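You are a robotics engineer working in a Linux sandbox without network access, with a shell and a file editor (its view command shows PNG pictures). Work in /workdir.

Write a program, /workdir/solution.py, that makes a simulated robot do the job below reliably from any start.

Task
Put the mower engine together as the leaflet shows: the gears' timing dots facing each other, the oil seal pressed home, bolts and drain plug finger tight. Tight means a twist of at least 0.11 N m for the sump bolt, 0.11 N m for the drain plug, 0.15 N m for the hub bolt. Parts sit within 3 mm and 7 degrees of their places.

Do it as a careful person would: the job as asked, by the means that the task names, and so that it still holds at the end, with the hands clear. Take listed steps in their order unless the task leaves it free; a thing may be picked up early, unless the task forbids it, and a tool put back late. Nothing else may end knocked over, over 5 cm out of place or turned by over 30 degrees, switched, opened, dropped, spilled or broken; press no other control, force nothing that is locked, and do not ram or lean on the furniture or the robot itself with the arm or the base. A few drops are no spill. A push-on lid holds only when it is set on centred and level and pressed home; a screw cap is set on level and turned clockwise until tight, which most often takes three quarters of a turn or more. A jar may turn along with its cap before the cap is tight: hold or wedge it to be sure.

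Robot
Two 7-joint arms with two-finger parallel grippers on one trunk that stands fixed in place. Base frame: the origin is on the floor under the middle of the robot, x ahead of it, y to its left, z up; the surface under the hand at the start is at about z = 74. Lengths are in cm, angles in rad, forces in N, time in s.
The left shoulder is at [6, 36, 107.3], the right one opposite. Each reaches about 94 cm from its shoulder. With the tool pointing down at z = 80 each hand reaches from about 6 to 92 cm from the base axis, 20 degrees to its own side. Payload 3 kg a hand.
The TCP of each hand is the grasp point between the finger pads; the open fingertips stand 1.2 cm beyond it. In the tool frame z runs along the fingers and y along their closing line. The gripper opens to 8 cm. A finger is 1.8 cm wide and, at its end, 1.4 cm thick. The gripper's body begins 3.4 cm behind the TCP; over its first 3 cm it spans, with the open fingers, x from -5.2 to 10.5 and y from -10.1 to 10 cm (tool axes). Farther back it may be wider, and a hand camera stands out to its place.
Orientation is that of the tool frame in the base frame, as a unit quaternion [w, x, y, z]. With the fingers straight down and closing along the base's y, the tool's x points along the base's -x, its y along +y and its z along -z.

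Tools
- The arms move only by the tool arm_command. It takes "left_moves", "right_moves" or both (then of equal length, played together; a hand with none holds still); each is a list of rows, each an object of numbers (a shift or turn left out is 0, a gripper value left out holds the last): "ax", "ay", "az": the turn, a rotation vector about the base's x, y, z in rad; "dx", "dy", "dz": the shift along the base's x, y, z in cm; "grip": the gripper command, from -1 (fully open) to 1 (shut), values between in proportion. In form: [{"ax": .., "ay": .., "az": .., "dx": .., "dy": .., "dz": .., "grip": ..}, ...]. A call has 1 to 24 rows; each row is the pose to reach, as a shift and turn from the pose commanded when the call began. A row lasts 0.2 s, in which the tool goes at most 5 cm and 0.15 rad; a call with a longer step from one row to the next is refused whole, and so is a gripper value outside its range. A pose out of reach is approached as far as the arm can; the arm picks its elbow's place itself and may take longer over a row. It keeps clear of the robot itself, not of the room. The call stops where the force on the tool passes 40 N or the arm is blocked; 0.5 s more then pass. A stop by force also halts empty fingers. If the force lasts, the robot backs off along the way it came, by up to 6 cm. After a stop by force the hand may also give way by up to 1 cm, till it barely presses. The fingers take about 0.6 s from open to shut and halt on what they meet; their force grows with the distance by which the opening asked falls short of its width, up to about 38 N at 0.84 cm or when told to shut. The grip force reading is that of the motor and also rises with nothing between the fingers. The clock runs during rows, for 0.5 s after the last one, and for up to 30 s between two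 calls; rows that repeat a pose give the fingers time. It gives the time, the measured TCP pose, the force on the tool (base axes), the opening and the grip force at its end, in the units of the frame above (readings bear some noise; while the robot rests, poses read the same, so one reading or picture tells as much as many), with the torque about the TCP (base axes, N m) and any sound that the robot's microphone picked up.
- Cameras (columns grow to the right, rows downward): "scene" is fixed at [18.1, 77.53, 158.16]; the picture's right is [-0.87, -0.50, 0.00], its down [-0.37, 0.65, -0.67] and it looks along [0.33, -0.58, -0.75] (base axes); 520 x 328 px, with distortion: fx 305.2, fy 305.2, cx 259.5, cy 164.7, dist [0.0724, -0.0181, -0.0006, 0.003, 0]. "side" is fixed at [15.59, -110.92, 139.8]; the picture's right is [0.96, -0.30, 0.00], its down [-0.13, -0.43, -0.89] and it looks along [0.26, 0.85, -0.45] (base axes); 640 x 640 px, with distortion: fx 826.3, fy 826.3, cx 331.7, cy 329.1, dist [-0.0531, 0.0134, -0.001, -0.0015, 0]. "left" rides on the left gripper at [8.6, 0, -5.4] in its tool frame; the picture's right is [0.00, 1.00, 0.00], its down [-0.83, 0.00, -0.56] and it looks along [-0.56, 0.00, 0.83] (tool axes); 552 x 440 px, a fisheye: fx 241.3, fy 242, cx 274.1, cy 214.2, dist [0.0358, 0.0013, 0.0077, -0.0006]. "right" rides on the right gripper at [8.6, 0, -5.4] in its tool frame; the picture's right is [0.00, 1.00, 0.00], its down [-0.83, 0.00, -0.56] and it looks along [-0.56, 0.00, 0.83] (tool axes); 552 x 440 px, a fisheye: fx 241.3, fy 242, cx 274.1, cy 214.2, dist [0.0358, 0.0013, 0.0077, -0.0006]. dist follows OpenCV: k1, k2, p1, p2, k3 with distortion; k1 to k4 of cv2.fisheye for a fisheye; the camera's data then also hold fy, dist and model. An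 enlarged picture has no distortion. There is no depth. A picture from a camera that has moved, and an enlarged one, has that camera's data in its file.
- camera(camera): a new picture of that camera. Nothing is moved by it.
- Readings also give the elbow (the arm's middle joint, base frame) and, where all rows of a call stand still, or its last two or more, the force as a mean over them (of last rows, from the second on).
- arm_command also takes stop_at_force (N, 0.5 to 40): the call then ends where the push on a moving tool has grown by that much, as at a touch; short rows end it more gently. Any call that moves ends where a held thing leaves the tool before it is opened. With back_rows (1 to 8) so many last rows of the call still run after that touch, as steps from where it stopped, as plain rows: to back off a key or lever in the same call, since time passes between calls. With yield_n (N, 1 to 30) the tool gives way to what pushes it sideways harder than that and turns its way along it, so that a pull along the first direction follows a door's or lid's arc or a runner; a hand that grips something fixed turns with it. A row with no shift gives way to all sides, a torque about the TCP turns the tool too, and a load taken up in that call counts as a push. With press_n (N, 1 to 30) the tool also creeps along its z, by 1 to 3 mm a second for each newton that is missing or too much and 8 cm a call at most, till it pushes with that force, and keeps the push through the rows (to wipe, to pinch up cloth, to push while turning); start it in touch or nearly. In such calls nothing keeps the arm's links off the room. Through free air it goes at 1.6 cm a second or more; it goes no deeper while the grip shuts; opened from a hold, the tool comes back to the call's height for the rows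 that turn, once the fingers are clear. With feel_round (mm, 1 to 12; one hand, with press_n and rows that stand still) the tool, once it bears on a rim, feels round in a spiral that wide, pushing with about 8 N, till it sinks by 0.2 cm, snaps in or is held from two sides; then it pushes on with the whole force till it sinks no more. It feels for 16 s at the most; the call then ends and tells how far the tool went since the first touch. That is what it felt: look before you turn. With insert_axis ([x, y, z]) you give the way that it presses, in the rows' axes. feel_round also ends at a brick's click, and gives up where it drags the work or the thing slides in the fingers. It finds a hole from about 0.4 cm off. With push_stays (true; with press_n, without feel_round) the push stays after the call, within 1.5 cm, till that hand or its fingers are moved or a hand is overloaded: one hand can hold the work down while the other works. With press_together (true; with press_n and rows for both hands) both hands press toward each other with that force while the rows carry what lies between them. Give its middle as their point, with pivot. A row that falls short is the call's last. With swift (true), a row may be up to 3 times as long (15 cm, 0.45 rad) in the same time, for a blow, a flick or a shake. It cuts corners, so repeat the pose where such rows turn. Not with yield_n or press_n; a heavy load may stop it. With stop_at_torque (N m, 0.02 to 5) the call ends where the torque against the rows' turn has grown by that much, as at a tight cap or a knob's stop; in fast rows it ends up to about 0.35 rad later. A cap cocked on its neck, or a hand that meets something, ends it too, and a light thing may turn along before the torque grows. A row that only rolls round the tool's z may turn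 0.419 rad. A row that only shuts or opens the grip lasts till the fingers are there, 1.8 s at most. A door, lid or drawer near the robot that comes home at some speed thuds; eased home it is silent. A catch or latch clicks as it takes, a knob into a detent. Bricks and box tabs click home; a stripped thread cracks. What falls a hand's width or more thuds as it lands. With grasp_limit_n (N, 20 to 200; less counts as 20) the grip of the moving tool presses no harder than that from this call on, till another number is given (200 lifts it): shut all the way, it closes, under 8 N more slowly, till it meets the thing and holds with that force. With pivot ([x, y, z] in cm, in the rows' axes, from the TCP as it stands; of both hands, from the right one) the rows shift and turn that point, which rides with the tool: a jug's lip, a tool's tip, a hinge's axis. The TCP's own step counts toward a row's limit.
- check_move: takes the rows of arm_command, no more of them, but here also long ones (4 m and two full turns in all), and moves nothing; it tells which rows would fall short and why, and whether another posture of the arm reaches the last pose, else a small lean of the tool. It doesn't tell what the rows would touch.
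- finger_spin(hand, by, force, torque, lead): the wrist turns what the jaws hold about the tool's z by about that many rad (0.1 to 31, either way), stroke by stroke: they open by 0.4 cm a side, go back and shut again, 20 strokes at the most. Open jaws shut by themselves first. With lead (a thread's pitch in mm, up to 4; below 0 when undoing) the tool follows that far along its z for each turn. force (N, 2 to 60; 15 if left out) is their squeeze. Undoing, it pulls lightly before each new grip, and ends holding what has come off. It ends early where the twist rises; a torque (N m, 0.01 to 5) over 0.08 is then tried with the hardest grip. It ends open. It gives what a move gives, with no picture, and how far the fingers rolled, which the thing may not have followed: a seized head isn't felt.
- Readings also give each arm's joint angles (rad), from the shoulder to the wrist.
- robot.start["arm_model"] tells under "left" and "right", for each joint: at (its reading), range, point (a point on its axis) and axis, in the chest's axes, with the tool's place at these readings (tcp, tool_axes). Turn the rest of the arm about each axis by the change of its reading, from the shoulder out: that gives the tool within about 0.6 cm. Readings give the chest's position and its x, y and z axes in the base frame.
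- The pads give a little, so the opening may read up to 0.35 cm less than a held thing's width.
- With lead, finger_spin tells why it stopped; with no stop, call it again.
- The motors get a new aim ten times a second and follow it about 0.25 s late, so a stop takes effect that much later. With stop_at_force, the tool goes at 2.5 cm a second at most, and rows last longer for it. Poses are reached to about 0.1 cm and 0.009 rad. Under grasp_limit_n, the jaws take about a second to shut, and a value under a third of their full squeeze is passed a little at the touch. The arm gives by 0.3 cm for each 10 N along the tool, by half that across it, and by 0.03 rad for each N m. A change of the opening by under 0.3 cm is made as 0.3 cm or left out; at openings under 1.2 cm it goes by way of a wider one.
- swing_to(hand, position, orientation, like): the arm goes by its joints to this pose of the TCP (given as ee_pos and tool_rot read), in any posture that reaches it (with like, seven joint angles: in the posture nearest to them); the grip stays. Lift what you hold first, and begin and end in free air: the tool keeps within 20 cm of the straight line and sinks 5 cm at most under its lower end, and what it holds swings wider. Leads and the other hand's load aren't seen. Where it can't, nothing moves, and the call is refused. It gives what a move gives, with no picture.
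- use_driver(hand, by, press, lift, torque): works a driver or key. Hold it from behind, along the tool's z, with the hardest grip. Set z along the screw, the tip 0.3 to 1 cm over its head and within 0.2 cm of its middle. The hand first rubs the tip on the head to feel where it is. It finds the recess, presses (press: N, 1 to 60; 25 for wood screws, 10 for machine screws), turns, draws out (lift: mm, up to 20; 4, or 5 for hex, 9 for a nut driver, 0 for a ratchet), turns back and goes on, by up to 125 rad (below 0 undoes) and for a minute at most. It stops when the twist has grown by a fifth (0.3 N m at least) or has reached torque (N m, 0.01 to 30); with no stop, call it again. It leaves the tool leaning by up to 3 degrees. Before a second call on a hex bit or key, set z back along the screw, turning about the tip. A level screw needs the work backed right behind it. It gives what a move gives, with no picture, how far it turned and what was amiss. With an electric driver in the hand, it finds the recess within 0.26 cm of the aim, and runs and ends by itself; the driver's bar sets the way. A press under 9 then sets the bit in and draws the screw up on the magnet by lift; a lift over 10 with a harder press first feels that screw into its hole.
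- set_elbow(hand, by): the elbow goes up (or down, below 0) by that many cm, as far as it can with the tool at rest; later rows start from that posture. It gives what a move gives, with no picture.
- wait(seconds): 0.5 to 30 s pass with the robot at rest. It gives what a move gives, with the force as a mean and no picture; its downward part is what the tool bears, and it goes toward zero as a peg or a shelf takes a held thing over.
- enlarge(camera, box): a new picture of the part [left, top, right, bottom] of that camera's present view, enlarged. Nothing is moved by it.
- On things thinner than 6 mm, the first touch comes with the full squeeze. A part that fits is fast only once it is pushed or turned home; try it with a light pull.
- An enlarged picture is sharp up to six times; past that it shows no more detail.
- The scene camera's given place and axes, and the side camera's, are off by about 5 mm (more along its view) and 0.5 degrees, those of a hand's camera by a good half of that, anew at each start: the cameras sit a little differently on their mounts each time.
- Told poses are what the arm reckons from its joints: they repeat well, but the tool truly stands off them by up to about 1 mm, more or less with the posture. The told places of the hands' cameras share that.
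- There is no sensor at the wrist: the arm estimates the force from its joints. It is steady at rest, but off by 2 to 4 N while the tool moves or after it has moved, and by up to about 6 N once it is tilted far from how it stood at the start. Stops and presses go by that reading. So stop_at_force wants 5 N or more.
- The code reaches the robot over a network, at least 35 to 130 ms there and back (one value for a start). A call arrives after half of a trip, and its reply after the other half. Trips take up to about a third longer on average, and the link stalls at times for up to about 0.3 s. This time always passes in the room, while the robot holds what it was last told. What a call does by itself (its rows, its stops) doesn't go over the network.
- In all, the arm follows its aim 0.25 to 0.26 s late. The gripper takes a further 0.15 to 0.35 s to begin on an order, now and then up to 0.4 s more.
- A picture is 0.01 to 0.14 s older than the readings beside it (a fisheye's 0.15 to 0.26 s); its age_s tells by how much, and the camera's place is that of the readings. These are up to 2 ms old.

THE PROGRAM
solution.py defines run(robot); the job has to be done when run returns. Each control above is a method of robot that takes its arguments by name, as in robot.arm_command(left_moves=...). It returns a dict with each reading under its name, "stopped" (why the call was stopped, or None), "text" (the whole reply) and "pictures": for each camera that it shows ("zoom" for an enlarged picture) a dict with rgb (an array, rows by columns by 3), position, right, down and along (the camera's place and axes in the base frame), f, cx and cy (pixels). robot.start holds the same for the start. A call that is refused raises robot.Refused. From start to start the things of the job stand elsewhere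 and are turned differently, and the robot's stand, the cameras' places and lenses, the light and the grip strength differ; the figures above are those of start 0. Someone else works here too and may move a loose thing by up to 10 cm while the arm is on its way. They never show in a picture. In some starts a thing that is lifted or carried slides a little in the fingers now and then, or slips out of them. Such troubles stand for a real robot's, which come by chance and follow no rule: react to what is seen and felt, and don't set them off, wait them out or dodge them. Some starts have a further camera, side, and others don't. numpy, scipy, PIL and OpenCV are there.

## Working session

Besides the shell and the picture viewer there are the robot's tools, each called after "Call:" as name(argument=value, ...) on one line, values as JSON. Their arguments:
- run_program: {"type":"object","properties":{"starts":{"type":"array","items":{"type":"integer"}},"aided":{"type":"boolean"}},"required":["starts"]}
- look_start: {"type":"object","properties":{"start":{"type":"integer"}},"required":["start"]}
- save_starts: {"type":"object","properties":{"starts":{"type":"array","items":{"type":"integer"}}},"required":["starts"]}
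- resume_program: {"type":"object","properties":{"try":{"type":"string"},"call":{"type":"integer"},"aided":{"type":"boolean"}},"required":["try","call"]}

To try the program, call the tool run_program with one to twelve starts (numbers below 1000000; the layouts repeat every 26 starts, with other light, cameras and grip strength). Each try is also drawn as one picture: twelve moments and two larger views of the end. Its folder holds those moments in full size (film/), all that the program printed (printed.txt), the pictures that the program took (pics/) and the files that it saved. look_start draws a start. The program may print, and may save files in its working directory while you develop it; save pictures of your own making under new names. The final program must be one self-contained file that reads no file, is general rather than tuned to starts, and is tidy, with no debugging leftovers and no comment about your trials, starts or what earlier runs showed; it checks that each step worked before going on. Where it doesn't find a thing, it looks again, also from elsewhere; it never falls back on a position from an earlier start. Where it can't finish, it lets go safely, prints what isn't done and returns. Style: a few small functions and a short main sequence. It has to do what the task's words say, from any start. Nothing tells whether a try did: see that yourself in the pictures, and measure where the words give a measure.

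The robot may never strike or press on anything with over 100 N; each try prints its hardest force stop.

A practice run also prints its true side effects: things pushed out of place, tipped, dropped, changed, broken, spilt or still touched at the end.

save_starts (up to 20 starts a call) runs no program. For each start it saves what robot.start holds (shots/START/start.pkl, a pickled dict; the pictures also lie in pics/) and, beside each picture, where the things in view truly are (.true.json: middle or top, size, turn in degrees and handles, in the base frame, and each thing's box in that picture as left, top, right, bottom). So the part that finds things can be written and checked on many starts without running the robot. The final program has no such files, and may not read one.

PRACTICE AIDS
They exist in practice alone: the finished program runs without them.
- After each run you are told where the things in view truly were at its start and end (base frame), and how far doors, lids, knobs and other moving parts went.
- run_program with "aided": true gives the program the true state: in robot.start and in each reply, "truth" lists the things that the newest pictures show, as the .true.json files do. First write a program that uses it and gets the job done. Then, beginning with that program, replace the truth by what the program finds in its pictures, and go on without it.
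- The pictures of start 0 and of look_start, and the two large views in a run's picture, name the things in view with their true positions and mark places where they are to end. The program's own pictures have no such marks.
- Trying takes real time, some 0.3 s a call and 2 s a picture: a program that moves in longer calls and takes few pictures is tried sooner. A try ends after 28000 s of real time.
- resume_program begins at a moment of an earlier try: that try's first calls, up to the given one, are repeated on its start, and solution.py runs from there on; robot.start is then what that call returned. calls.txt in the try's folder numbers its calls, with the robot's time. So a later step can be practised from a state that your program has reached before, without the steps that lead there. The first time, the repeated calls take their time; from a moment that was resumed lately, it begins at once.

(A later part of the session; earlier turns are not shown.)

```bash
cd /workdir && cat src/i_steps.py
```

```text
# ---------------------------------------------------------------------------------------- steps

Thread = collections.namedtuple('Thread', 'home pitch tight')
THREADS = {'sump bolt': Thread(6.99, .125, .11), 'drain plug': Thread(10.385, .15, .11), 'hub bolt': Thread(16.5, .15, .15)}
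SEAL_SEAT, ATTEMPTS = 13., 7


def approach(scene, thing, plan):
    """Bring the open hand just above its grasp, looking on the way; returns whether the plan still holds."""
    hand, before, views = plan.hand, Thing(thing.kind, thing.frame), []
    fly(scene, hand, thing.frame @ plan.grasp, plan.fetch_joints)
    hand.grip(8)
    if not scene.just_seen:
        check_bench(scene, hand.look(ring(thing.place, 18)))
    for height, span in ((11, 1.2), (3.5, .3)):
        tool = thing.frame @ plan.grasp
        lower(scene, hand, raised(tool, max(height, headroom(scene, hand, tool, .4))))
        views.append(hand.look(thing.corners(span + .4)))
        if shows(scene, thing, views[-1]) is None:
            continue
        if locate(scene, thing, views, span) < .4 or (shows(scene, thing, views[-1]) or 0) < .3:
            raise Trouble(f'the {thing.kind} is not where it was')
        if thing.kind in DOTS:
            read_dot(scene, thing, views)
        crowd = hand_crowding(scene.blocks(thing), (thing.frame @ plan.grasp)[None], plan.opening)[0]
        if norm(rotation_between(before.frame, thing.frame)) > .3 or norm(thing.middle - before.middle) > 1.5:
            return False
        if crowd == np.inf and norm(thing.corners(0) - before.corners(0), axis=1).max() > .15:
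            return False
    return True


def pick(scene, thing, plan):
    """Grip a thing from just above."""
    hand, scene.just_seen = plan.hand, False
    hand.grip(plan.opening)
    if hand.creep(thing.frame @ plan.grasp, stride=.5) > .25:
        raise Trouble(f'the fingers did not get down round the {thing.kind}')
    hand.grip(0, grasp_limit_n=20 if thing.kind in SOFT else 200)
    if hand.opening < .15 or plan.width and not plan.width - .45 < hand.opening < plan.width + .35:
        hand.grip(plan.opening)
        raise Trouble(f'the fingers missed the {thing.kind}')
    scene.things.remove(thing)
    hand.load, hand.grasp, hand.origin = thing, inv(thing.frame) @ hand.tool, (thing.frame, hand.reading('joint angles'))


def let_go(scene, hand, frame, opening):
    """Open the fingers and lift them clear of the thing, which should come to rest at frame."""
    hand.load.frame = frame
    scene.things.append(hand.load)
    hand.load = None
    hand.grip(opening)
    hand.move(raised(hand.tool, 2.5), stride=.5)


def set_down(scene, hand, frame, joints):
    thing, tool = hand.load, frame @ hand.grasp
    ferry(scene, hand, raised(tool, 2), joints)
    with contextlib.suppress(Trouble):
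        lower(scene, hand, raised(tool, 2), last=3)
        hand.creep(raised(tool, .08), stride=.3)
    let_go(scene, hand, frame, hand.opening + 1.5)
    hand.move(raised(hand.tool, 7), grip=8)
    views = [hand.look(thing.corners(3))]
    locate(scene, thing, views, 2, math.pi if thing.lying else .3)
    locate(scene, thing, views, .4)


def make_way(scene, things, seat):
    """Shift one of the things to a handier place, or else a neighbour that is in the way of it."""
    def hinders(other, thing):
        scene.things.remove(other)
        freed = scene.holds(thing)
        scene.things.append(other)
        return freed and not scene.holds(thing)

    neighbours = sorted(((other, thing) for thing in things for other in scene.loose() if other is not thing),
                        key=lambda pair: norm(pair[0].middle - pair[1].middle) - pair[0].model.radius)
    for thing in itertools.chain(things, (other for other, thing in neighbours[:4] if hinders(other, thing))):
        if plan := scene.plan_shift(thing, seat if thing in things else scene.seats(thing.kind)[0]):
            if approach(scene, thing, plan):
                pick(scene, thing, plan)
                set_down(scene, plan.hand, plan.seat, plan.seat_joints)
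            return
    raise Trouble(f'no hand gets at the {things[0].kind}')


def fetch(scene, kind):
    """Take the handiest part of a kind; returns the plan for it."""
    for _ in range(10):
        things, seats = scene.loose(kind), scene.seats(kind)
        if not things:
            raise Trouble(f'the {kind} is not in sight')
        options = [(plan, thing) for thing in things for seat in seats if (plan := scene.plan(thing, seat))]
        if options:
            plan, thing = min(options, key=lambda option: option[0].cost)
            if approach(scene, thing, plan):
                pick(scene, thing, plan)
                return plan
        else:
            make_way(scene, things, seats[0])
    raise Trouble(f'the {kind} does not keep still')


def insert(scene, plan):
    """Carry the held thing over its seat, line it up and lower it in."""
    hand, thing, fit = plan.hand, plan.hand.load, FITS[plan.hand.load.kind]
    depth = max(0, scene.level + fit.mouth - plan.seat[2, 3])
    goal = plan.seat @ hand.grasp
    ferry(scene, hand, raised(goal, depth + .8), plan.seat_joints)
    for nudge in .12 * np.array([0 * X, 0 * X, X, -X, Y, -Y]):
        lower(scene, hand, raised(goal, depth + .8), last=2)
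        regard(scene, hand)
        mouth = (*plan.seat[:2, 3], scene.level + min(fit.mouth, 11))
        seat = turned(plan.seat, rotation_between(plan.seat, thing.frame)[2] * (fit.spins in (6, 24)) * Z, plan.seat[:3, 3])
        goal = shifted(seat, sight_case(scene, hand, mouth)[0] + nudge) @ hand.grasp
        hand.move(raised(goal, depth + .4), stride=.5)
        left = hand.creep(goal, 10, .25)
        if thing.kind == 'dowel' and left > .15:
            hand.press(25)
            hand.press(2, 5)
            left = hand.tool[2, 3] - goal[2, 3]
        if left < max(.15, min(.5, depth - .5)) and norm((hand.tool - goal)[:2, 3]) < .25:
            return
    raise Trouble(f'the {thing.kind} does not go in')


def gauge(scene, hand, thing, most=1.5):
    """Look how high a thing sits on the engine, up to most above its frame; returns its frame and the share that fits."""
    offset, views = sight_case(scene, hand, thing.middle + thing.model.height / 4 * Z)
    views = [view.reddened() if thing.kind in SOFT else view for view in views[int(thing.model.radius < 3):]]
    screens, expected = scene.screens(thing), shifted(thing.frame, offset)
    shifts = grid(*[(-.08, 0, .08)] * 2, np.arange(-.8 if thing.kind in THREADED else -.2, most, .1))
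    frame = likeliest(thing.model, views, thing.rolls(expected), shifts, .1, screens, .01)
    frame, share = refine(thing.model, views, frame, (.05, .05, .2, 0, 0, .1 * (not thing.round)), .15, screens)
    return raised(pose(thing.place, frame[:3, :3]), frame[2, 3] - expected[2, 3]), share


def excess(scene, hand, thing, most=1.5, allowed=math.inf):
    """How far above its frame a thing sits, which is noted; bad news is checked from another side."""
    frame, share = gauge(scene, hand, thing, most)
    if share < .35 or frame[2, 3] - thing.place[2] > allowed:
        frame, share = max((frame, share - .1), gauge(scene, peek(scene, thing), thing, most), key=lambda fit: fit[1])
    if share < .35:
        raise Trouble(f'the {thing.kind} is not seen in its place')
    above, thing.frame = frame[2, 3] - thing.place[2], frame
    return above


def push(scene, thing, opening):
    """Press on a thing from above with the fingertips; a seal harder and harder, till it snaps in."""
    hand, tool, joints = scene.plan_upright(thing.place + (thing.model.height + 1.2) * Z, opening + .3)
    fly(scene, hand, tool, joints)
    lower(scene, hand, raised(tool, 3.5), opening + 2)
    tool, snaps = shifted(tool, sight_case(scene, hand, thing.place)[0]), hand.snaps
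    hand.grip(opening)
    hand.creep(raised(tool, -1.6), 10, .25)
    hand.press(15)
    for extra in (0, .25, .5)[:1 + 2 * (thing.kind == 'seal')]:
        if hand.snaps == snaps:
            hand.press(30)
            hand.send(np.outer([.25, .5, .75, 1, 1, 1], [0, 0, -extra, 0, 0, 0]))
    hand.press(2, 5)
    hand.move(raised(hand.tool, 5), stride=.7)
    hand.grip(6)
    return hand, hand.snaps > snaps


def inspect(scene, hand, thing, most):
    """See that a thing sits in the seat that its frame gives, and the right way round."""
    kind, seat = thing.kind, thing.frame
    allowed = .6 if kind == 'seal' or kind in THREADED else .25
    above = excess(scene, hand, thing, most, .8 if kind == 'dowel' else allowed)
    if kind == 'dowel' and above > .05:
        above += excess(scene, push(scene, thing, 0)[0], thing, allowed=allowed - above)
    if above > allowed:
        raise Trouble(f'the {kind} sits {above:.1f} cm too high')
    if kind in DOTS:
        over_dot = carry(seat, 3 * np.array(DOTS[kind].place))
        seen = (read_dot(scene, thing, [hand.look(thing.corners(.5))])
                or read_dot(scene, thing, [vantage(scene, scene.hands, over_dot, thing.corners(1), (0, 15), 27)]))
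        if not seen or abs(rotation_between(seat, thing.frame)[2]) > .09:
            raise Trouble(f'the dot on the {kind} does not face the other gear')
    thing.frame, thing.seated = thing.frame if kind in THREADED else seat, True


def install(scene, kind):
    """Put one part of a kind in its place, unless it is there already."""
    for thing, seat in itertools.product(scene.loose(kind), scene.seats(kind)):
        if norm(thing.place - seat[:3, 3]) < .5:
            found, thing.frame = thing.frame, seat
            with contextlib.suppress(Trouble):
                return inspect(scene, peek(scene, thing), thing, 1.5)
            thing.frame = found
    plan = fetch(scene, kind)
    thing, seat = plan.hand.load, min(scene.seats(kind), key=lambda seat: norm((seat - plan.seat)[:3, 3]))
    insert(scene, plan)
    seat = raised(seat, scene.level + SEAL_SEAT - seat[2, 3]) if kind == 'seal' else seat
    let_go(scene, plan.hand, seat, FITS[kind].width + FITS[kind].play)
    inspect(scene, plan.hand, thing, plan.seat[2, 3] - seat[2, 3] + 1.5)


def press_seal(scene, seal):
    if not push(scene, seal, 2.65)[1]:
        raise Trouble('the seal does not snap in')


def tighten(scene, bolt):
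    """Run a bolt in by its head, stroke by stroke, till it is down and withstands a firm twist."""
    fit, thread = FITS[bolt.kind], THREADS[bolt.kind]
    home, opening = scene.level + thread.home, fit.width + 1
    hand, tool, joints, sweep = scene.plan_turning(bolt.place + fit.tips * Z, opening + .1)
    fly(scene, hand, tool, joints)
    lower(scene, hand, raised(tool, 2.5), opening + .2)
    tool = shifted(tool, sight_case(scene, hand, bolt.place + 3 * Z)[0])
    hand.creep(tool, stride=.5)
    grasp, sink = inv(pose(bolt.place)) @ tool, thread.pitch * sweep / (2 * math.pi)
    for stroke in range(1, int((bolt.place[2] - home + .5) * 1.6 / sink)):
        guard = {'stop_at_torque': .2} if bolt.place[2] < home + .2 else {}
        angle = hand.stroke(pose(bolt.place) @ grasp, opening, sweep, **guard)
        firm = angle < sweep - .05 and any(hand.twist(opening, back) > thread.tight + .04 for back in (min(angle, .3), 0, 0))
        bolt.frame = raised(bolt.frame, max(home - bolt.place[2], -sink * angle / sweep))
        if firm or stroke % 8 == 0:
            hand.grip(opening + .2)
            hand.move(raised(hand.tool, 2), stride=.7)
            frame, share = gauge(scene, hand, bolt, .8)
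            bolt.frame = raised(frame, max(0, home - frame[2, 3])) if share > .35 else bolt.frame
            if firm and bolt.place[2] < home + .3:
                return
            hand.creep(raised(hand.tool, (pose(bolt.place) @ grasp)[2, 3] - hand.tool[2, 3]), stride=.5)
    raise Trouble(f'the {bolt.kind} does not get tight')


def withdraw(scene):
    """Put back whatever is held, and lift the hands clear."""
    for hand in scene.hands:
        if hand.load and hand.opening > .15:
            set_down(scene, hand, *hand.origin)
        elif hand.load:
            let_go(scene, hand, hand.origin[0], hand.opening)
        elif hand.reading('grasp_force') > 8:
            hand.grip(hand.opening + 1.2)
        rise(scene, hand)


def persist(step, scene, *arguments):
    """Do a step; after trouble, look over the bench afresh and try again."""
    for scene.setbacks in range(ATTEMPTS):
        try:
            if scene.setbacks:
                withdraw(scene)
            if scene.setbacks and scene.bare is not None:
                take_stock(scene)
            return step(scene, *arguments)
        except Trouble as trouble:
            print(f'Trouble: {trouble}.')
            reason = trouble
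    raise reason
```

```bash
cd /workdir && cat dev/hunt.py dev/t_hunt.py dev/prelude.py dev/d1.py dev/full.py dev/lib.py
```

```text
def all_round(model):
    """The same solid with the edges of all its sides."""
    prisms = [copy.copy(prism) for prism in model.prisms]
    for prism in prisms:
        prism.seen = prism.seen and 'top bottom side'
    return Model(prisms, model.spacing)

import copy
MODELS['camshaft'] = Model([disc(.7, 0, 1.6, seen='side'), *MODELS['camshaft'].prisms[1:]], .1)
TUMBLED = {kind: all_round(model) for kind, model in MODELS.items()}

def colour_misfit(view, tint, point, reach, chance):
    """A function that tells, for sets of points, how far they are from just covering the tinted pixels near a point."""
    scale, tinted = view.scale(point), cv2.blur(np.nan_to_num(tint).astype('f4'), (3, 3)) > .45
    away = cv2.distanceTransform((~tinted).astype('u1'), cv2.DIST_L2, 3) / scale
    away = np.log1p(np.minimum(away, np.where(np.isnan(tint), .25, 6)) / .1)
    blob = np.argwhere(tinted)[:, ::-1]
    blob = blob[norm(blob - view.pixels(point), axis=1) < reach * scale]
    blob = chance.choice(blob, 40).astype('f4') if len(blob) else np.zeros((1, 2), 'f4')

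    def misfit(points):
        pixels = view.pixels(points).astype('f4')
        bare = ((pixels ** 2).sum(-1)[..., None] - 2 * pixels @ blob.T).min(1) + (blob ** 2).sum(1)
        return (np.nan_to_num(gather([view], [away], points)[0], nan=1.25).mean(1)
                + np.log1p(np.maximum(np.sqrt(abs(bare)) / scale / reach - .04, 0) / .04).mean(1))
    return misfit


def fill_colour(model, views, tints, point, chance, count=240):
    """Frames near a point, the best first, in which a model covers just the tinted pixels."""
    middle, skin = model.height / 2 * Z, model.skin(model.radius / 12)
    skin = chance.choice(skin[model.distance(skin) > -.02], 100) - middle
    misfits = [colour_misfit(view, tint, point, norm(skin, axis=1).max() + 1.5, chance) for view, tint in zip(views, tints)]
    frames = np.tile(pose(point), (count, 1, 1))
    frames[:, :3, :3] = turn(chance.normal(0, .25 if model.radius > 5 else 9, (count, 3)) * (1, 1, 0)) @ turn(chance.uniform(0, 7, (count, 1)) * Z)
    costs = np.full(count, np.inf)
    for k, step in enumerate(np.geomspace(.5, .02, 80)):
        tried = frames.copy()
        tried[:, :3, 3] += chance.normal(0, step * (1.5 + model.radius / 2), (count, 3)) * (chance.random((count, 1)) < .6)
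        tried[:, :3, :3] = turn(chance.normal(0, step, (count, 3)) * (chance.random((count, 1)) < .6)) @ tried[:, :3, :3]
        new = np.mean([misfit(spread(tried, skin)) for misfit in misfits], 0) + 9 * (model.radius > 5) * (tried[:, 2, 2] < .7)
        frames[new < costs], costs = tried[new < costs], np.minimum(new, costs)
    return frames[costs.argsort()] @ pose(-middle), np.sort(costs)


def phases(model):
    count = max(prism.count if isinstance(prism, Gear) else 6 * (len(prism.circles) == 6) for prism in model.prisms)
    return spins(4 * count)[:4] if count else spins(1)


def identify(scene, kind, views, tints, point):
    model, screens, fits = TUMBLED[kind], scene.screens(), []
    middle = model.height / 2 * Z
    frames, costs = fill_colour(model, views, tints, point, scene.chance)
    starts = []
    for frame in frames[:150]:
        if len(starts) < 5 and all(abs(frame[:3, 2] @ other[:3, 2]) < .93 or model.radius > 5 and abs(frame[:3, 0] @ other[:3, 0]) < .95 for other in starts):
            starts.append(frame)
    if model.radius < 5:
        starts += [frame @ pose(2 * middle, turn(math.pi * X)) for frame in starts]
    for frame in starts:
        frame = likeliest(model, views, frame @ phases(model), grid(*[np.linspace(-.6, .6, 7)] * 3), .2, screens)
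        frame, share = refine(model, views, frame, (.2, .2, .2, .1, .1, .1), .3, screens, centre=middle)
        frame = likeliest(model, views, frame @ phases(model), grid(*[np.linspace(-.1, .1, 3)] * 3), .1, screens)
        frame, share = refine(model, views, frame, (.2, .2, .2, .1, .1, .1), .15, screens, centre=middle)
        fits.append((share, frame))
    return sorted(fits, key=lambda fit: -fit[0]), costs[0]
from lib import *
exec(open('/workdir/dev/hunt.py').read())
want=sys.argv[1].split(',') if len(sys.argv)>1 and sys.argv[1]!='all' else None
ims=[]; rng=np.random.default_rng(0)
for s in (1,3,4,6,7,8):
    run=f'044_start{s}'; V=run_views(run); states=sorted(int(p[-8:-4]) for p in glob.glob(rundir(run)+'/state_*'))
    for d in pickle.load(open(rundir(run)+'/drops.pkl','rb')):
        if not(d['calls'] and d['truth']) or want and d['kind'] not in want: continue
        kind=d['kind']; scene=offline(run,min(n for n in states if n>=d['calls'][-1])); scene.things.pop()
        scene.things=[t for t in scene.things if t.kind!='obstacle']
        vs=[V[c] for c in d['calls']]; c=np.array(d['truth']['centre'])
        vs=max(itertools.combinations(vs,2),key=lambda p:min(20,norm(p[0].eye-p[1].eye))) if len(vs)>1 else vs
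        if norm(vs[0].eye-vs[-1].eye)<10: continue
        t0=time.time(); tints=[]
        for v in vs:
            tint=v.likeness(HUES.get(kind,GREY))
            if kind=='camshaft': tint=np.maximum(tint,v.likeness(GREY))
            alike=[(t.model,t.frame) for t in scene.things if t.kind in ('leaflet',) or (t.kind=='case' and kind not in HUES or t.kind=='racks' and kind in('washer','strainer','sump bolt','spool','camshaft'))]
            tints.append(np.where(v.outlined(v.screens+alike,.1),np.nan,tint))
        fits,cost=identify(scene,kind,vs,tints,c+rng.normal(0,.7,3))
        share,T=fits[0]; m=carry(T,MODELS[kind].height/2*Z)
        tl=np.degrees(tilt_of(T)); sym=kind in('dowel','washer','pulley','seal','strainer')
        err=min(abs(tl-d['truth']['tilt']),abs(180-tl-d['truth']['tilt']) if sym else 99)
        bad=err>6 or norm(m-c)>(.4 if kind not in('gasket','camshaft') else 3.2)
        print('BAD' if bad else 'ok ',s,kind,f'base {norm(vs[0].eye-vs[-1].eye):.0f} cost {cost:.2f} share {share:.2f}',[round(float(f[0]),2) for f in fits[1:4]],f'tilt {tl:.0f}/{d["truth"]["tilt"]} err {norm(m-c):.2f} {time.time()-t0:.0f}s',flush=True)
        if bad or share<.5:
            for v,ti in zip(vs,tints):
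                v=View({**v.lens,'rgb':np.where((np.nan_to_num(ti)>.45)[...,None]&(np.indices(ti.shape).sum(0)%6==0)[...,None],255,v.rgb).astype('u1')},v.mount,v.screens)
                im=overlay(v,[(TUMBLED[kind],T)],scene.screens()); im=cv2.resize(im,(300,300),interpolation=cv2.INTER_AREA); cv2.putText(im,f'{s} {kind}',(3,14),0,.5,(255,255,0),1); ims.append(im)
n=6; ims+=[np.zeros((300,300,3),'u1')]*(-len(ims)%n or n*(not ims))
cv2.imwrite('/tmp/m.png',np.concatenate([np.concatenate(ims[i:i+n],1) for i in range(0,len(ims),n)])[...,::-1])


# ===================================================================================== DEV ONLY
import pickle, time, os, sys, traceback
_print = print
def print(*a, **k):
    with open('log.txt', 'a') as g: _print(*a, file=g)
    if a and str(a[0]).startswith(('TROUBLE', 'Not done', 'Done', 'SUM')): _print(*a, flush=True)
np.set_printoptions(precision=3, suppress=True, linewidth=200)
def _show(T): return f'{T[:3,3]-_S["origin"]} yaw {np.degrees(heading(T[:3,0])):.1f} axis {T[:3,2]}'
_S = dict(origin=np.zeros(3), n=0, k=0, fits=[], verbose=True)
class Logged:
    def __init__(s, robot, start=None):
        s._r, s.Refused, s.start = robot, robot.Refused, start or robot.start
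    def __getattr__(s, name):
        f = getattr(s._r, name)
        def call(**kw):
            w0 = time.time()
            try: r = f(**kw)
            except s.Refused as e:
                print('   REFUSED', name, {k: v for k, v in kw.items() if not k.endswith('moves')}, e); raise
            _S['n'] += 1; _S['last'] = r if 't' in r else _S.get('last', {})
            if name in ('enlarge', 'camera'):
                if r.get('truth'):
                    with open('truth.pkl', 'ab') as g: pickle.dump((_S['n'], r['truth']), g)
                for p in r['pictures'].values(): p['call'] = _S['n']
                return r
            h = kw.get('hand') or ('left' if 'left_moves' in kw else 'right')
            notes = [l for l in r['text'].split('\n') if not l.startswith(('left_', 'right_', 't:', 'chest', 'stops so')) and 'joints allow' not in l]
            if name == 'check_move': print('   check', notes); return r
            if _S['verbose'] or notes:
                R = Rotation.from_quat(np.roll(r[h + '_tool_rot'], -1)).as_matrix()
                rows = kw.get(h + '_moves'); opt = {k: v for k, v in kw.items() if not k.endswith('moves') and k not in ('hand', 'position', 'orientation', 'like')}
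                ask = '' if not rows else f'{len(rows)}x' + str([round(rows[-1].get(k, 0), 2) for k in ('dx', 'dy', 'dz', 'ax', 'ay', 'az')]) + (f' g{4-4*rows[-1]["grip"]:.1f}' if 'grip' in rows[-1] else '')
                jd = f' dq {np.abs(np.array(kw["like"])-r[h+"_joint angles"]).max():.2f} q {r[h+"_joint angles"]}' if 'like' in kw else ''
                print(f'   {_S["n"]} t{r["t"]:.0f} {name[:5]} {h[0]} {ask} {opt or ""} -> {np.round(np.array(r[h+"_ee_pos"])-_S["origin"],2).tolist()} side {np.degrees(heading(R[:,0])):.0f} tilt {np.degrees(np.arccos(min(1,-R[2,2]))):.1f} F{r[h+"_wrist_force"]} M{r[h+"_ft_torque"]} o{r[h+"_opening"]} g{r[h+"_grasp_force"]}{jd} w{time.time()-w0:.0f}', *[n[:260] for n in notes])
            return r
        return call
def _name(model):
    return next((k for k, m in MODELS.items() if m is model), 'case' if model is CASE else 'other')
def _overlay(view, model, T, screens):
    im = np.ascontiguousarray((255 * (view.rgb / 255.) ** .7).astype('u1'))
    P, n, _ = view.model_edges(model, T, screens)
    if len(P):
        px = view.pixels(P); sc = view.scale(T[:3, 3]); off, ok = view.match(px, n, max(2, .05 * sc))
        for u, o, f in zip(px, off, ok):
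            cv2.circle(im, (int(u[0] * 16), int(u[1] * 16)), 14, (0, 255, 0) if f and abs(o) < max(1, .025 * sc) else (255, 0, 255), -1, cv2.LINE_AA, 4)
    return im
_refine = refine
def refine(model, views, frame, slack, reach=.3, screens=(), *a, **k):
    T, share = _refine(model, views, frame, slack, reach, screens, *a, **k)
    if _S.get('quiet'): return T, share
    _S['k'] += 1; tag = f'fit_{_S["n"]:04d}_{_S["k"]:03d}_{_name(model).replace(" ", "")}'
    print(f'  {tag} share {share:.2f} at {_show(T)} moved {T[:3,3]-frame[:3,3]} turned {np.degrees(rotation_between(frame,T))}')
    cv2.imwrite(tag + '.jpg', _overlay(views[-1], model, T, screens)[..., ::-1], [1, 85])
    return T, share
_look = Hand.look
def _logged_look(s, *a, **k):
    v = _look(s, *a, **k)
    with open('views.pkl', 'ab') as f: pickle.dump(dict(call=_S['n'], hand=s.name, tool=s.tool, opening=s.opening, mount=s.mount.copy(), lens={k: x for k, x in v.lens.items() if k != 'rgb'}), f)
    return v
Hand.look = _logged_look
def truth(robot, *names):
    r = robot.camera(camera='scene')
    seen = {(t['name'], tuple(t['centre'])): t for t in (r.get('truth') or [])}
    print('  TRUTH', [(t['name'], np.round(np.array(t['centre']) - _S['origin'], 2).tolist(), t['yaw'] + 90, t['tilt']) for t in seen.values() if any(n in t['name'] for n in names)])
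def checkpoint(scene, **extra):
    things = [(t.kind, t.frame, t.seated, None if t.kind != 'obstacle' else [(p.circles, p.low, p.high) for p in t.model.prisms]) for t in scene.things]
    pickle.dump(dict(n=_S['n'], bench=scene.bench, bare=scene.bare, things=things, mounts=[h.mount for h in scene.hands], extra=extra), open(f'state_{_S["n"]:04d}.pkl', 'wb'))
    print('CHECKPOINT', _S['n'], extra)
def load_scene(st, hands):
    for h, m in zip(hands, st['mounts']): h.mount = m
    scene = Scene(hands); scene.place_engine(st['bench']); scene.bare = st.get('bare')
    for kind, frame, seated, prisms in st['things'][2:]:
        t = Thing(kind, frame, LEAFLET if kind == 'leaflet' else prisms and Model([Prism(*p, seen='') for p in prisms])); t.seated = seated; scene.things.append(t)
    return scene
def restore(robot, path):
    st = pickle.load(open(path, 'rb')); _S['n'] = st['n']; _S['origin'] = st['bench'][:3, 3]
    robot = Logged(robot, pickle.load(open(os.path.dirname(path) + '/start.pkl', 'rb')))
    readings = dict(robot.start); hands = [Hand(robot, n, readings) for n in ('left', 'right')]
    scene = load_scene(st, hands)
    hands[0].call('wait', seconds=.5)
    for h in hands: h.aim = h.tool
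    return robot, scene
def _arg(a): return f'{a.kind}@{np.round(a.middle - _S["origin"], 1).tolist()}' if isinstance(a, Thing) else a if isinstance(a, str) else f'{a.hand.name} cost {a.cost:.1f} w{a.width}' if isinstance(a, Plan) else f'{a:.2f}' if isinstance(a, float) else ''
def _trace(name, after=None):
    f = globals()[name]
    def g(scene, *a, **k):
        print('>>', name, _S['n'], f't{_S.get("last", {}).get("t", 0):.0f}', *map(_arg, a)); r = f(scene, *a, **k)
        if after: after(scene, r, *a)
        return r
    globals()[name] = g
def _done(scene, r, *a):
    truth(scene.hands[0].robot, '' if not a else (a[0] if isinstance(a[0], str) else a[0].kind).split()[0]) if _S.get('aided') else 0
    checkpoint(scene, after=list(map(_arg, a)))
def _stock(scene, r, *a):
    print('STOCK', [_arg(t) + 'L' * t.lying for t in scene.things[2:] if not t.seated and t.kind != 'obstacle'], sum(t.kind == 'obstacle' for t in scene.things)); checkpoint(scene, after='stock')
_trace('install', _done); _trace('tighten', _done); _trace('press_seal', _done); _trace('take_stock', _stock)
_trace('gauge', lambda scene, r, hand, thing, *a: print(f'GAUGE {thing.kind} {r[0][2,3]-thing.place[2]:.2f} z {r[0][2,3]-scene.level:.2f} share {r[1]:.2f}'))
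_trace('approach', lambda scene, r, *a: r or print('REPLAN'))
for _n in ('pick', 'insert', 'make_way', 'set_down', 'push', 'withdraw'): _trace(_n)
_twist = Hand.twist
def _tw(s, *a):
    r = _twist(s, *a); print(f'TWIST {r:.2f}'); return r
Hand.twist = _tw
_place = Scene.place_engine
def _p(s, b): _S['origin'] = b[:3, 3]; print('BENCH', b[:3, 3], np.degrees(heading(b[:3, 0]))); _place(s, b)
Scene.place_engine = _p
def _quietly(f):
    def g(*a, **k):
        q = _S.get('quiet'); _S['quiet'] = True
        try: return f(*a, **k)
        finally: _S['quiet'] = q
    return g
Survey.find = _quietly(Survey.find); calibrate = _quietly(calibrate); find_case = _quietly(find_case)
_confirm = Survey.confirm
def _c(s, thing, *a):
    _S['quiet'] = False; r = _confirm(s, thing, *a); _S['quiet'] = True; print('CONFIRM', _arg(thing) + 'L' * thing.lying, r, [round(float(e[0]), 2) for e in s.log if e[1] is thing], np.round(s.rating, 2)); return r
Survey.confirm = _c
_run = run
def begin(robot):
    pickle.dump({k: v for k, v in robot.start.items()} | {'pictures': {k: v for k, v in robot.start['pictures'].items() if k in ('left', 'right')}}, open('start.pkl', 'wb'))
    _S['aided'] = bool(robot.start.get('truth'))
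    return Logged(robot)
def run(robot):
    try: _run(begin(robot))
    except Exception: print('TROUBLE crash', _tb())
    print('SUM', f't{_S["last"]["t"]:.0f}', _S['n'], 'calls', f'cpu {time.process_time():.0f}', [l.strip()[9:] for l in open('log.txt') if l.startswith('Trouble')])
def _tb():
    t, e, tb = sys.exc_info()
    return f'{t.__name__}: {e} @ ' + ' < '.join(f'{f.name}:{f.lineno}' for f in traceback.extract_tb(tb)[::-1] if f.name != 'g')[:300]
ATTEMPTS = 2
NAMES = {'spool': 'governor spool', 'strainer': 'oil strainer', 'washer': 'thrust washer', 'dowel': 'dowel pin', 'gasket': 'sump gasket', 'cover': 'sump cover', 'pulley': 'drive pulley', 'hub': 'drive hub', 'seal': 'oil seal'}
def things_now(robot, kind):
    return [t for t in robot.camera(camera='scene').get('truth') or [] if t['name'] == NAMES.get(kind, kind)]
def run(robot):
    robot = begin(robot); readings = dict(robot.start); rng = np.random.default_rng(int(abs(robot.start['left_ee_pos'][0]) * 100) + int(time.time()))
    scene = Scene([Hand(robot, name, readings) for name in ('left', 'right')])
    persist(set_up, scene); drops = []
    for kind in ['crank gear', 'camshaft', 'strainer', 'governor gear', 'washer', 'spool', 'dowel', 'dowel', 'gasket', 'cover', 'sump bolt', 'sump bolt', 'drain plug', 'seal', 'pulley', 'hub', 'hub bolt']:
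        try:
            scene.task = kind
            if kind == 'cover' and rng.random() < .6:
                install(scene, kind); continue
            before = things_now(robot, kind)
            plan = fetch(scene, kind); hand = plan.hand; thing = hand.load
            goal = raised(plan.seat @ hand.grasp, max(0, scene.level + FITS[kind].mouth - plan.seat[2, 3]) + .8)
            natural = rng.random() < .5 or kind in ('cover', 'gasket')
            if natural:
                share = rng.uniform(.15, .9)
                joints = hand.reading('joint angles') * (1 - share) + share * hand.arm.solve(goal[None], plan.seat_joints[None])[0][0]
                tool = hand.arm.forward(joints[None])[0][0]; tool[2, 3] = hand.tool[2, 3] + 5
            else:
                spots = scene.clearings(thing); spot = spots[rng.integers(len(spots))]
                tools = np.array([pose(spot + rng.uniform(10, 18) * Z, turn(rng.uniform(-3.14, 3.14) * Z) @ turn(rng.uniform(-.5, 1.1) * Y) @ turn(rng.uniform(-.5, .5) * X)) @ DOWN for _ in range(8)])
                costs, js = scene.reach(hand, tools, hand_crowding(scene.blocks(), tools, 8), scene.blocks())
                k = np.flatnonzero(costs < 6)[0] if (costs < 6).any() else costs.argmin(); tool = tools[k]; joints = hand.arm.solve(tool[None], js[k][None])[0][0]
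            ferry(scene, hand, tool, joints)
            at = hand.tool[:3, 3].copy(); hand.grip(8); hand.load = None
            hand.call('wait', seconds=2.); rise(scene, hand)
            after = things_now(robot, kind)
            moved = [t for t in after if all(norm(np.array(t['centre']) - b['centre']) > .5 for b in before)]
            where = np.array(moved[0]['centre']) if moved else np.r_[at[:2], scene.level + 1]
            print('SUM drop', kind, 'nat' if natural else 'tilt', np.round(at - _S['origin']), '->', moved and (np.round(where - _S['origin'], 1), moved[0]['tilt']))
            thing.frame = pose(where - thing.model.height / 2 * Z); calls = []
            if where[2] > scene.level - 1:
                for _ in range(3):
                    scene.setbacks = 6 * bool(calls)
                    with contextlib.suppress(Trouble):
                        peek(scene, thing).look(thing.corners(3)); calls.append(_S['n'])
                scene.setbacks = 0
                r = max(thing.model.radius, thing.model.height / 2)
                scene.things.append(Thing('obstacle', pose(where), Model([disc(r, -min(r, 3), min(r, 3), seen='')])))
            drops.append(dict(kind=kind, at=at, truth=moved and moved[0], calls=calls)); pickle.dump(drops, open('drops.pkl', 'wb'))
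            checkpoint(scene, after='drop')
        except Exception:
            print('TROUBLE', kind, _tb())
            for hand in scene.hands:
                hand.grip(8); hand.load = None; rise(scene, hand)
        if kind in ('spool', 'cover', 'hub bolt'):
            n0 = _S['n']; overview(scene); print('OVERVIEW', n0, _S['n']); checkpoint(scene, after='overview', since=n0)
    print('SUM', _S['n'], f'cpu {time.process_time():.0f}')
ATTEMPTS = 3
"""dev: load all src modules into one namespace + drawing helpers"""
import sys,glob,pickle,re,time
sys.path.insert(0,'/workdir/dev')
for f in sorted(glob.glob('/workdir/src/[a-y]_*.py')):
    exec(compile(open(f).read(),f,'exec'),globals())
from vw import load,mont
np.set_printoptions(precision=3,suppress=True,linewidth=170)
def qpose(s): q=s['q']; return pose(s['p'],Rotation.from_quat([q[1],q[2],q[3],q[0]]).as_matrix())
def overlay(view,items,screens=(),crop=None,size=None):
    im=view.rgb.copy()
    allp=[]
    k=1 if crop is None else 2
    im=cv2.resize(im,None,fx=k,fy=k,interpolation=cv2.INTER_CUBIC)
    for model,T in items:
        P,n,_=view.model_edges(model,T,screens)
        if not len(P): continue
        px=view.pixels(P); off,ok=view.match(px,n,max(2,.05*view.scale(T[:3,3]))); allp.append(px)
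        for u,o,f in zip(px,off,ok):
            u=(u+.5)*k-.5
            cv2.circle(im,(int(u[0]*16),int(u[1]*16)),12,(0,255,0) if f and abs(o)<max(1,.025*view.scale(T[:3,3])) else (255,0,255),-1,cv2.LINE_AA,4)
    if crop is not None and allp:
        p=np.concatenate(allp)*k; c=(p.min(0)+p.max(0))/2; h=(p.max(0)-p.min(0)).max()/2*crop+10
        im=cv2.getRectSubPix(im,(int(2*h),int(2*h)),tuple(map(float,c)))
    return im
def show(T): return f'{T[:3,3]} yaw {np.degrees(heading(T[:3,0])):.2f} axis {T[:3,2]}'
import json
def truths(n):
    T={}
    for f in glob.glob(f'/workdir/shots/{n}/pics/*.true.json'):
        d=json.load(open(f))
        for t in (d if isinstance(d,list) else d['things']): T[(t['name'],tuple(t['centre']))]=t
    return list(T.values())
def true_bench(n):
    g=[t for t in truths(n) if 'gasket' in t['name']][0]['centre']; return flat(g[0]-8.1,g[1]+26.6,74)
def start(n): return pickle.load(open(f'/workdir/shots/{n}/start.pkl','rb'))
import os
def run_views(run, mounts=None):
    """call number -> View of each look of a run"""
    d=rundir(run); logs=[]
    with open(d+'/views.pkl','rb') as f:
        while True:
            try: logs.append(pickle.load(f))
            except EOFError: break
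    pics=[(p,json.load(open(p[:-4]+'.json'))) for p in sorted(glob.glob(d+'/pics/*.png'),key=lambda p:int(p.split('/')[-1].split('_')[0])) if re.search('zoom|left|right',p.split('/')[-1])]
    out={}
    for l in logs[::-1]:
        while pics:
            p,j=pics.pop()
            if np.allclose(j['position'],l['lens']['position'],atol=.02) and abs(j['f']-l['lens']['f'])<.5: break
        else: raise KeyError(l['call'])
        v=View({**l['lens'],'rgb':np.ascontiguousarray(cv2.imread(p)[...,::-1])},l['mount'],[(Model(HAND_BODY+fingers(l['opening'])),l['tool'])])
        v.tool,v.hand,v.call=l['tool'],l['hand'],l['call']; out[l['call']]=v
    return dict(sorted(out.items()))
def state(run,n): return pickle.load(open(rundir(run)+f'/state_{n:04d}.pkl','rb'))
def survey_run(n): return sorted(glob.glob(f'/workdir/runs/03[4-9]_start{n}'))[-1].split('/')[-1]
def rundir(run): return sorted(glob.glob(f'/workdir/runs/{run}*'),key=len)[0]
class _FakeRobot:
    Refused=RuntimeError
    def __init__(s,start): s.start=start
def offline(run,n):
    """Scene of a checkpoint, with hands that cannot move"""
    st=state(run,n); start=pickle.load(open(rundir(run)+'/start.pkl','rb')); r=_FakeRobot(start); readings=dict(start)
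    hands=[Hand(r,k,readings) for k in ('left','right')]
    for h,m in zip(hands,st['mounts']): h.mount=m
    scene=Scene(hands); scene.place_engine(st['bench']); scene.bare=st.get('bare')
    for kind,frame,seated,prisms in st['things'][2:]:
        t=Thing(kind,frame,LEAFLET if kind=='leaflet' else prisms and Model([Prism(*p,seen='') for p in prisms])); t.seated=seated; scene.things.append(t)
    return scene
def rel(scene,T): return inv(scene.bench)@T
```

```bash
cd /workdir && grep -h -i -B1 -A3 "left the tool" runs/04[34]*/log.txt | cut -c1-330 | head -60; grep -h "^TROUBLE" runs/044*/log.txt | cut -c1-200
```

```text
   377 t623 arm_c r 8x[0.0, 0.0, 5.28, 0.0, 0.0, 0.0]  -> [14.67, -25.89, 7.26] side -83 tilt 39.9 F[0.1, 0.2, -0.8] M[-0.16, 0.16, -0.28] o0.72 g27.1
   378 t624 swing r   -> [14.49, -18.74, 10.99] side -84 tilt 40.9 F[0.4, 2.1, -0.1] M[-0.37, 0.23, -0.25] o0.31 g0.2 dq 0.01 q [0.583, 0.737, -0.127, 1.611, -0.644, 1.157, -0.836] stopped (right hand): the held thing left the tool; the commanded pose is now the measured one
Trouble: the gasket slipped out.
>> withdraw 378 t624
>> set_down 378 t624   
--
   299 t493 swing l   -> [-7.89, -10.38, 18.53] side 159 tilt 0.3 F[-1.0, 0.3, 0.0] M[-0.11, -0.15, 0.02] o0.88 g43.8 dq 0.01 q [0.71, 0.489, 0.016, 1.77, -0.009, 0.888, 0.368]
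   300 t494 swing l   -> [-5.16, -5.12, 21.61] side 146 tilt 0.1 F[0.5, 1.1, -1.1] M[-0.14, 0.03, -0.04] o0.0 g34.0 dq 0.12 q [0.604, 0.41, 0.038, 1.81, -0.023, 0.92, 0.051] heard: thud, thud stopped (left hand): the held thing left the tool; the commanded pose is now the measured one
Trouble: the dowel slipped out.
>> withdraw 300 t494
   301 t495 arm_c l 2x[0.0, 0.0, 0.0, 0.0, 0.0, 0.0] g0.0  -> [-5.23, -5.33, 21.56] side 146 tilt 0.1 F[0.4, 0.7, -1.1] M[-0.14, 0.03, -0.07] o0.0 g33.7
--
   130 t249 swing l   -> [-11.26, -7.23, 15.74] side 151 tilt 13.8 F[1.2, -0.6, 2.1] M[0.26, 0.18, 0.16] o1.97 g43.8 dq 0.02 q [1.1, 0.269, 0.016, 2.248, -0.414, 0.518, 0.967] w2
   131 t250 swing l   -> [-9.49, -5.44, 17.01] side 146 tilt 11.7 F[2.4, -0.6, 1.2] M[0.15, 0.12, 0.17] o0.0 g33.6 dq 0.21 q [1.025, 0.229, 0.051, 2.264, -0.339, 0.552, 0.77] w1 heard: thud stopped (left hand): the held thing left the tool; the commanded pose is now the measured one
TROUBLE strainer Trouble: the strainer slipped out @ ferry:1234 < set_down:1662 < make_way:1687 < fetch:1705 < run:2044
   132 t252 arm_c l 2x[0.0, 0.0, 0.0, 0.0, 0.0, 0.0] g8.0  -> [-9.59, -5.57, 16.98] side 146 tilt 11.6 F[0.6, -2.7, 1.5] M[0.36, -0.07, 0.28] o7.95 g0.1 w1 heard: thud
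   133 t254 arm_c l 9x[0.0, 0.0, 17.13, 0.0, 0.0, 0.0]  -> [-9.56, -5.61, 34.07] side 146 tilt 11.9 F[1.5, -0.7, 2.5] M[0.21, 0.09, 0.06] o7.95 g0.0 w1
--
   413 t707 swing r   -> [-0.59, -40.6, 9.23] side 77 tilt 56.0 F[-1.5, -0.1, -1.6] M[0.4, -0.21, 0.06] o5.1 g44.0 dq 0.02 q [-0.696, 0.286, 0.042, 2.525, 1.07, 1.1, 0.291] w2
   414 t709 swing r   -> [7.96, -39.31, 9.3] side 95 tilt 57.1 F[-0.4, 0.1, -1.8] M[0.54, -0.1, 0.43] o0.0 g26.7 dq 0.01 q [-0.614, 0.475, 0.093, 2.201, 0.89, 1.218, 0.379] w1 stopped (right hand): the held thing left the tool; the commanded pose is now the measured one
TROUBLE sump bolt Trouble: the sump bolt slipped out @ ferry:1234 < set_down:1662 < make_way:1687 < fetch:1705 < run:2044
   415 t710 arm_c l 2x[0.0, 0.0, 0.0, 0.0, 0.0, 0.0] g8.0  -> [-13.16, 69.11, 38.07] side 180 tilt 0.3 F[-0.7, -2.6, 1.0] M[0.42, 0.11, 0.15] o7.97 g0.1 w1
   416 t712 arm_c r 2x[0.0, 0.0, 0.0, 0.0, 0.0, 0.0] g8.0  -> [7.96, -39.31, 9.3] side 95 tilt 57.1 F[-0.5, 0.1, -1.7] M[0.52, -0.1, 0.43] o8.0 g0.0 w1
--
   547 t929 swing r   -> [-1.66, 26.46, 7.34] side 42 tilt 1.8 F[0.3, 0.1, -0.7] M[0.14, -0.29, -0.05] o1.19 g0.1 dq 0.02 q [1.038, 0.688, -0.035, 1.765, -0.01, 0.707, -2.855] w1
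   548 t929 arm_c r 6x[0.0, 0.0, -3.79, 0.0, 0.0, 0.0] {'stop_at_force': 10.0} -> [-1.67, 26.48, 7.35] side 42 tilt 2.0 F[0.1, -0.1, 0.4] M[0.19, -0.27, -0.04] o0.0 g33.7 w0 stopped in row 1 (right hand): the held thing left the tool; the commanded pose is now the measured one
   549 t932 arm_c r 6x[0.01, 0.03, -3.79, 0.0, 0.0, -0.0] {'stop_at_force': 10.0} -> [-1.6, 26.52, 3.58] side 42 tilt 2.0 F[0.9, -0.4, 1.1] M[0.26, -0.09, -0.2] o0.0 g33.8 w1
   550 t934 arm_c r 9x[0.0, 0.0, -1.92, -0.0, -0.0, -0.0] {'stop_at_force': 10.0} -> [-1.64, 26.48, 1.64] side 42 tilt 2.0 F[-0.3, -0.2, 0.4] M[0.09, -0.09, -0.07] o0.0 g34.1 w1
   551 t935 arm_c r 2x[0.0, 0.0, 0.0, 0.0, 0.0, 0.0] g1.5  -> [-1.64, 26.48, 1.65] side 42 tilt 2.0 F[-0.3, -0.2, 0.6] M[0.1, -0.07, -0.08] o1.51 g0.0 w1
--
   271 t543 swing l   -> [-3.86, 46.67, 7.73] side -113 tilt 36.0 F[-1.0, 1.9, -3.1] M[-0.36, -0.22, 0.26] o1.15 g30.6 dq 0.01 q [-0.283, 0.675, 0.098, 1.775, 0.49, 1.131, 0.665] w1
   272 t544 swing l   -> [-8.83, 49.71, 7.65] side -116 tilt 37.7 F[0.3, 0.7, -1.6] M[-0.24, 0.02, 0.05] o0.0 g22.2 dq 0.07 q [-0.342, 0.602, 0.082, 1.909, 0.487, 1.141, 0.532] w1 stopped (left hand): the held thing left the tool; the commanded pose is now the measured one
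TROUBLE spool Trouble: the spool slipped out @ ferry:1234 < set_down:1662 < make_way:1687 < fetch:1705 < run:2044
   273 t545 arm_c l 2x[0.0, 0.0, 0.0, 0.0, 0.0, 0.0] g8.0  -> [-8.67, 49.52, 7.67] side -116 tilt 37.8 F[-0.9, 0.9, -1.1] M[-0.29, -0.1, 0.1] o8.0 g0.1 w1
   274 t548 arm_c l 11x[0.0, 0.0, 26.38, 0.0, 0.0, 0.0]  -> [-8.64, 49.46, 34.08] side -116 tilt 37.6 F[-0.4, 1.8, -2.9] M[-0.39, -0.02, 0.09] o8.0 g0.1 w2
--
>> insert 403 t754 left cost 4.0 w4.36
   404 t756 arm_c l 10x[0.0, 0.0, 7.49, 0.0, 0.0, 0.0]  -> [-11.84, 34.18, 11.08] side -155 tilt 49.9 F[1.6, 0.0, -2.9] M[-0.47, 0.14, 0.05] o3.38 g0.0 w3 stopped in row 7 (left hand): the held thing left the tool; the commanded pose is now the measured one
TROUBLE cover Trouble: the cover slipped out @ ferry:1234 < insert:1714 < install:1801 < run:2042
   405 t758 arm_c l 2x[0.0, 0.0, 0.0, 0.0, 0.0, 0.0] g8.0  -> [-11.84, 34.19, 11.04] side -155 tilt 49.9 F[1.7, 0.2, -3.3] M[-0.49, 0.16, 0.1] o8.0 g0.0 w1
   406 t760 arm_c l 10x[0.0, 0.0, 23.06, 0.0, 0.0, 0.0]  -> [-11.89, 34.15, 34.11] side -154 tilt 49.8 F[1.4, 1.6, -2.9] M[-0.38, 0.27, 0.1] o8.0 g0.0 w1
TROUBLE strainer Trouble: swing_to was refused: it found no way there; nothing moved @ call:611 < swing:695 < ferry:1233 < run:2056
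TROUBLE seal Trouble: no hand gets at the seal @ make_way:1689 < fetch:1705 < run:2044
TROUBLE strainer Trouble: the strainer is not where it was @ approach:1626 < fetch:1701 < run:2044
TROUBLE governor gear Trouble: swing_to was refused: it found no way there; nothing moved @ call:611 < swing:695 < ferry:1233 < run:2056
TROUBLE spool Trouble: the spool is not in sight @ fetch:1697 < run:2044
TROUBLE sump bolt Trouble: swing_to was refused: it found no way there; nothing moved @ call:611 < swing:695 < ferry:1233 < run:2056
TROUBLE hub Trouble: the fingers missed the hub @ pick:1646 < fetch:1702 < run:2044
TROUBLE hub bolt Trouble: no hand gets at the hub bolt @ make_way:1689 < fetch:1705 < run:2044
TROUBLE camshaft Trouble: the fingers missed the camshaft @ pick:1646 < fetch:1702 < run:2044
TROUBLE strainer Trouble: the strainer slipped out @ ferry:1234 < set_down:1662 < make_way:1687 < fetch:1705 < run:2044
TROUBLE sump bolt Trouble: the sump bolt slipped out @ ferry:1234 < set_down:1662 < make_way:1687 < fetch:1705 < run:2044
TROUBLE sump bolt Trouble: no hand gets at the sump bolt @ make_way:1689 < fetch:1705 < run:2044
TROUBLE pulley Trouble: the camshaft has been moved @ check_bench:1602 < approach:1618 < fetch:1701 < run:2044
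TROUBLE hub bolt Trouble: the hub bolt has been moved @ check_bench:1602 < approach:1618 < fetch:1701 < run:2044
TROUBLE camshaft Trouble: swing_to was refused: it found no way there; nothing moved @ call:611 < swing:695 < ferry:1233 < run:2056
TROUBLE strainer Trouble: swing_to was refused: it found no way there; nothing moved @ call:611 < swing:695 < ferry:1233 < run:2056
TROUBLE dowel Trouble: swing_to was refused: it found no way there; nothing moved @ call:611 < swing:695 < ferry:1233 < run:2056
TROUBLE hub bolt Trouble: no hand gets at the hub bolt @ make_way:1689 < fetch:1705 < run:2044
TROUBLE strainer Trouble: the strainer is not where it was @ approach:1626 < fetch:1701 < run:2044
TROUBLE spool Trouble: the spool slipped out @ ferry:1234 < set_down:1662 < make_way:1687 < fetch:1705 < run:2044
TROUBLE cover Trouble: the cover slipped out @ ferry:1234 < insert:1714 < install:1801 < run:2042
TROUBLE sump bolt Trouble: the fingers did not get down round the sump bolt @ pick:1642 < fetch:1702 < run:2044
TROUBLE seal Trouble: no hand gets at the seal @ make_way:1689 < fetch:1705 < run:2044
TROUBLE hub bolt Trouble: no hand gets at the hub bolt @ make_way:1689 < fetch:1705 < run:2044
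TROUBLE governor gear Trouble: swing_to was refused: it found no way there; nothing moved @ call:611 < swing:695 < ferry:1233 < run:2056
TROUBLE spool Trouble: the spool has been moved @ check_bench:1602 < approach:1618 < fetch:1701 < run:2044
TROUBLE dowel Trouble: the spool has been moved @ check_bench:1602 < approach:1618 < fetch:1701 < run:2044
TROUBLE dowel Trouble: the spool has been moved @ check_bench:1602 < approach:1618 < fetch:1701 < run:2044
TROUBLE cover Trouble: the spool has been moved @ check_bench:1602 < approach:1618 < fetch:1701 < install:1799 < run:2042
TROUBLE sump bolt Trouble: the dowel has been moved @ check_bench:1602 < approach:1618 < fetch:1701 < run:2044
TROUBLE sump bolt Trouble: the dowel has been moved @ check_bench:1602 < approach:1618 < fetch:1701 < run:2044
TROUBLE drain plug Trouble: swing_to was refused: it found no way there; nothing moved @ call:611 < swing:695 < ferry:1233 < run:2056
TROUBLE seal Trouble: no hand gets at the seal @ make_way:1689 < fetch:1705 < run:2044
TROUBLE hub Trouble: the spool has been moved @ check_bench:1602 < approach:1618 < fetch:1701 < run:2044
TROUBLE hub bolt Trouble: no hand gets at the hub bolt @ make_way:1689 < fetch:1705 < run:2044
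```

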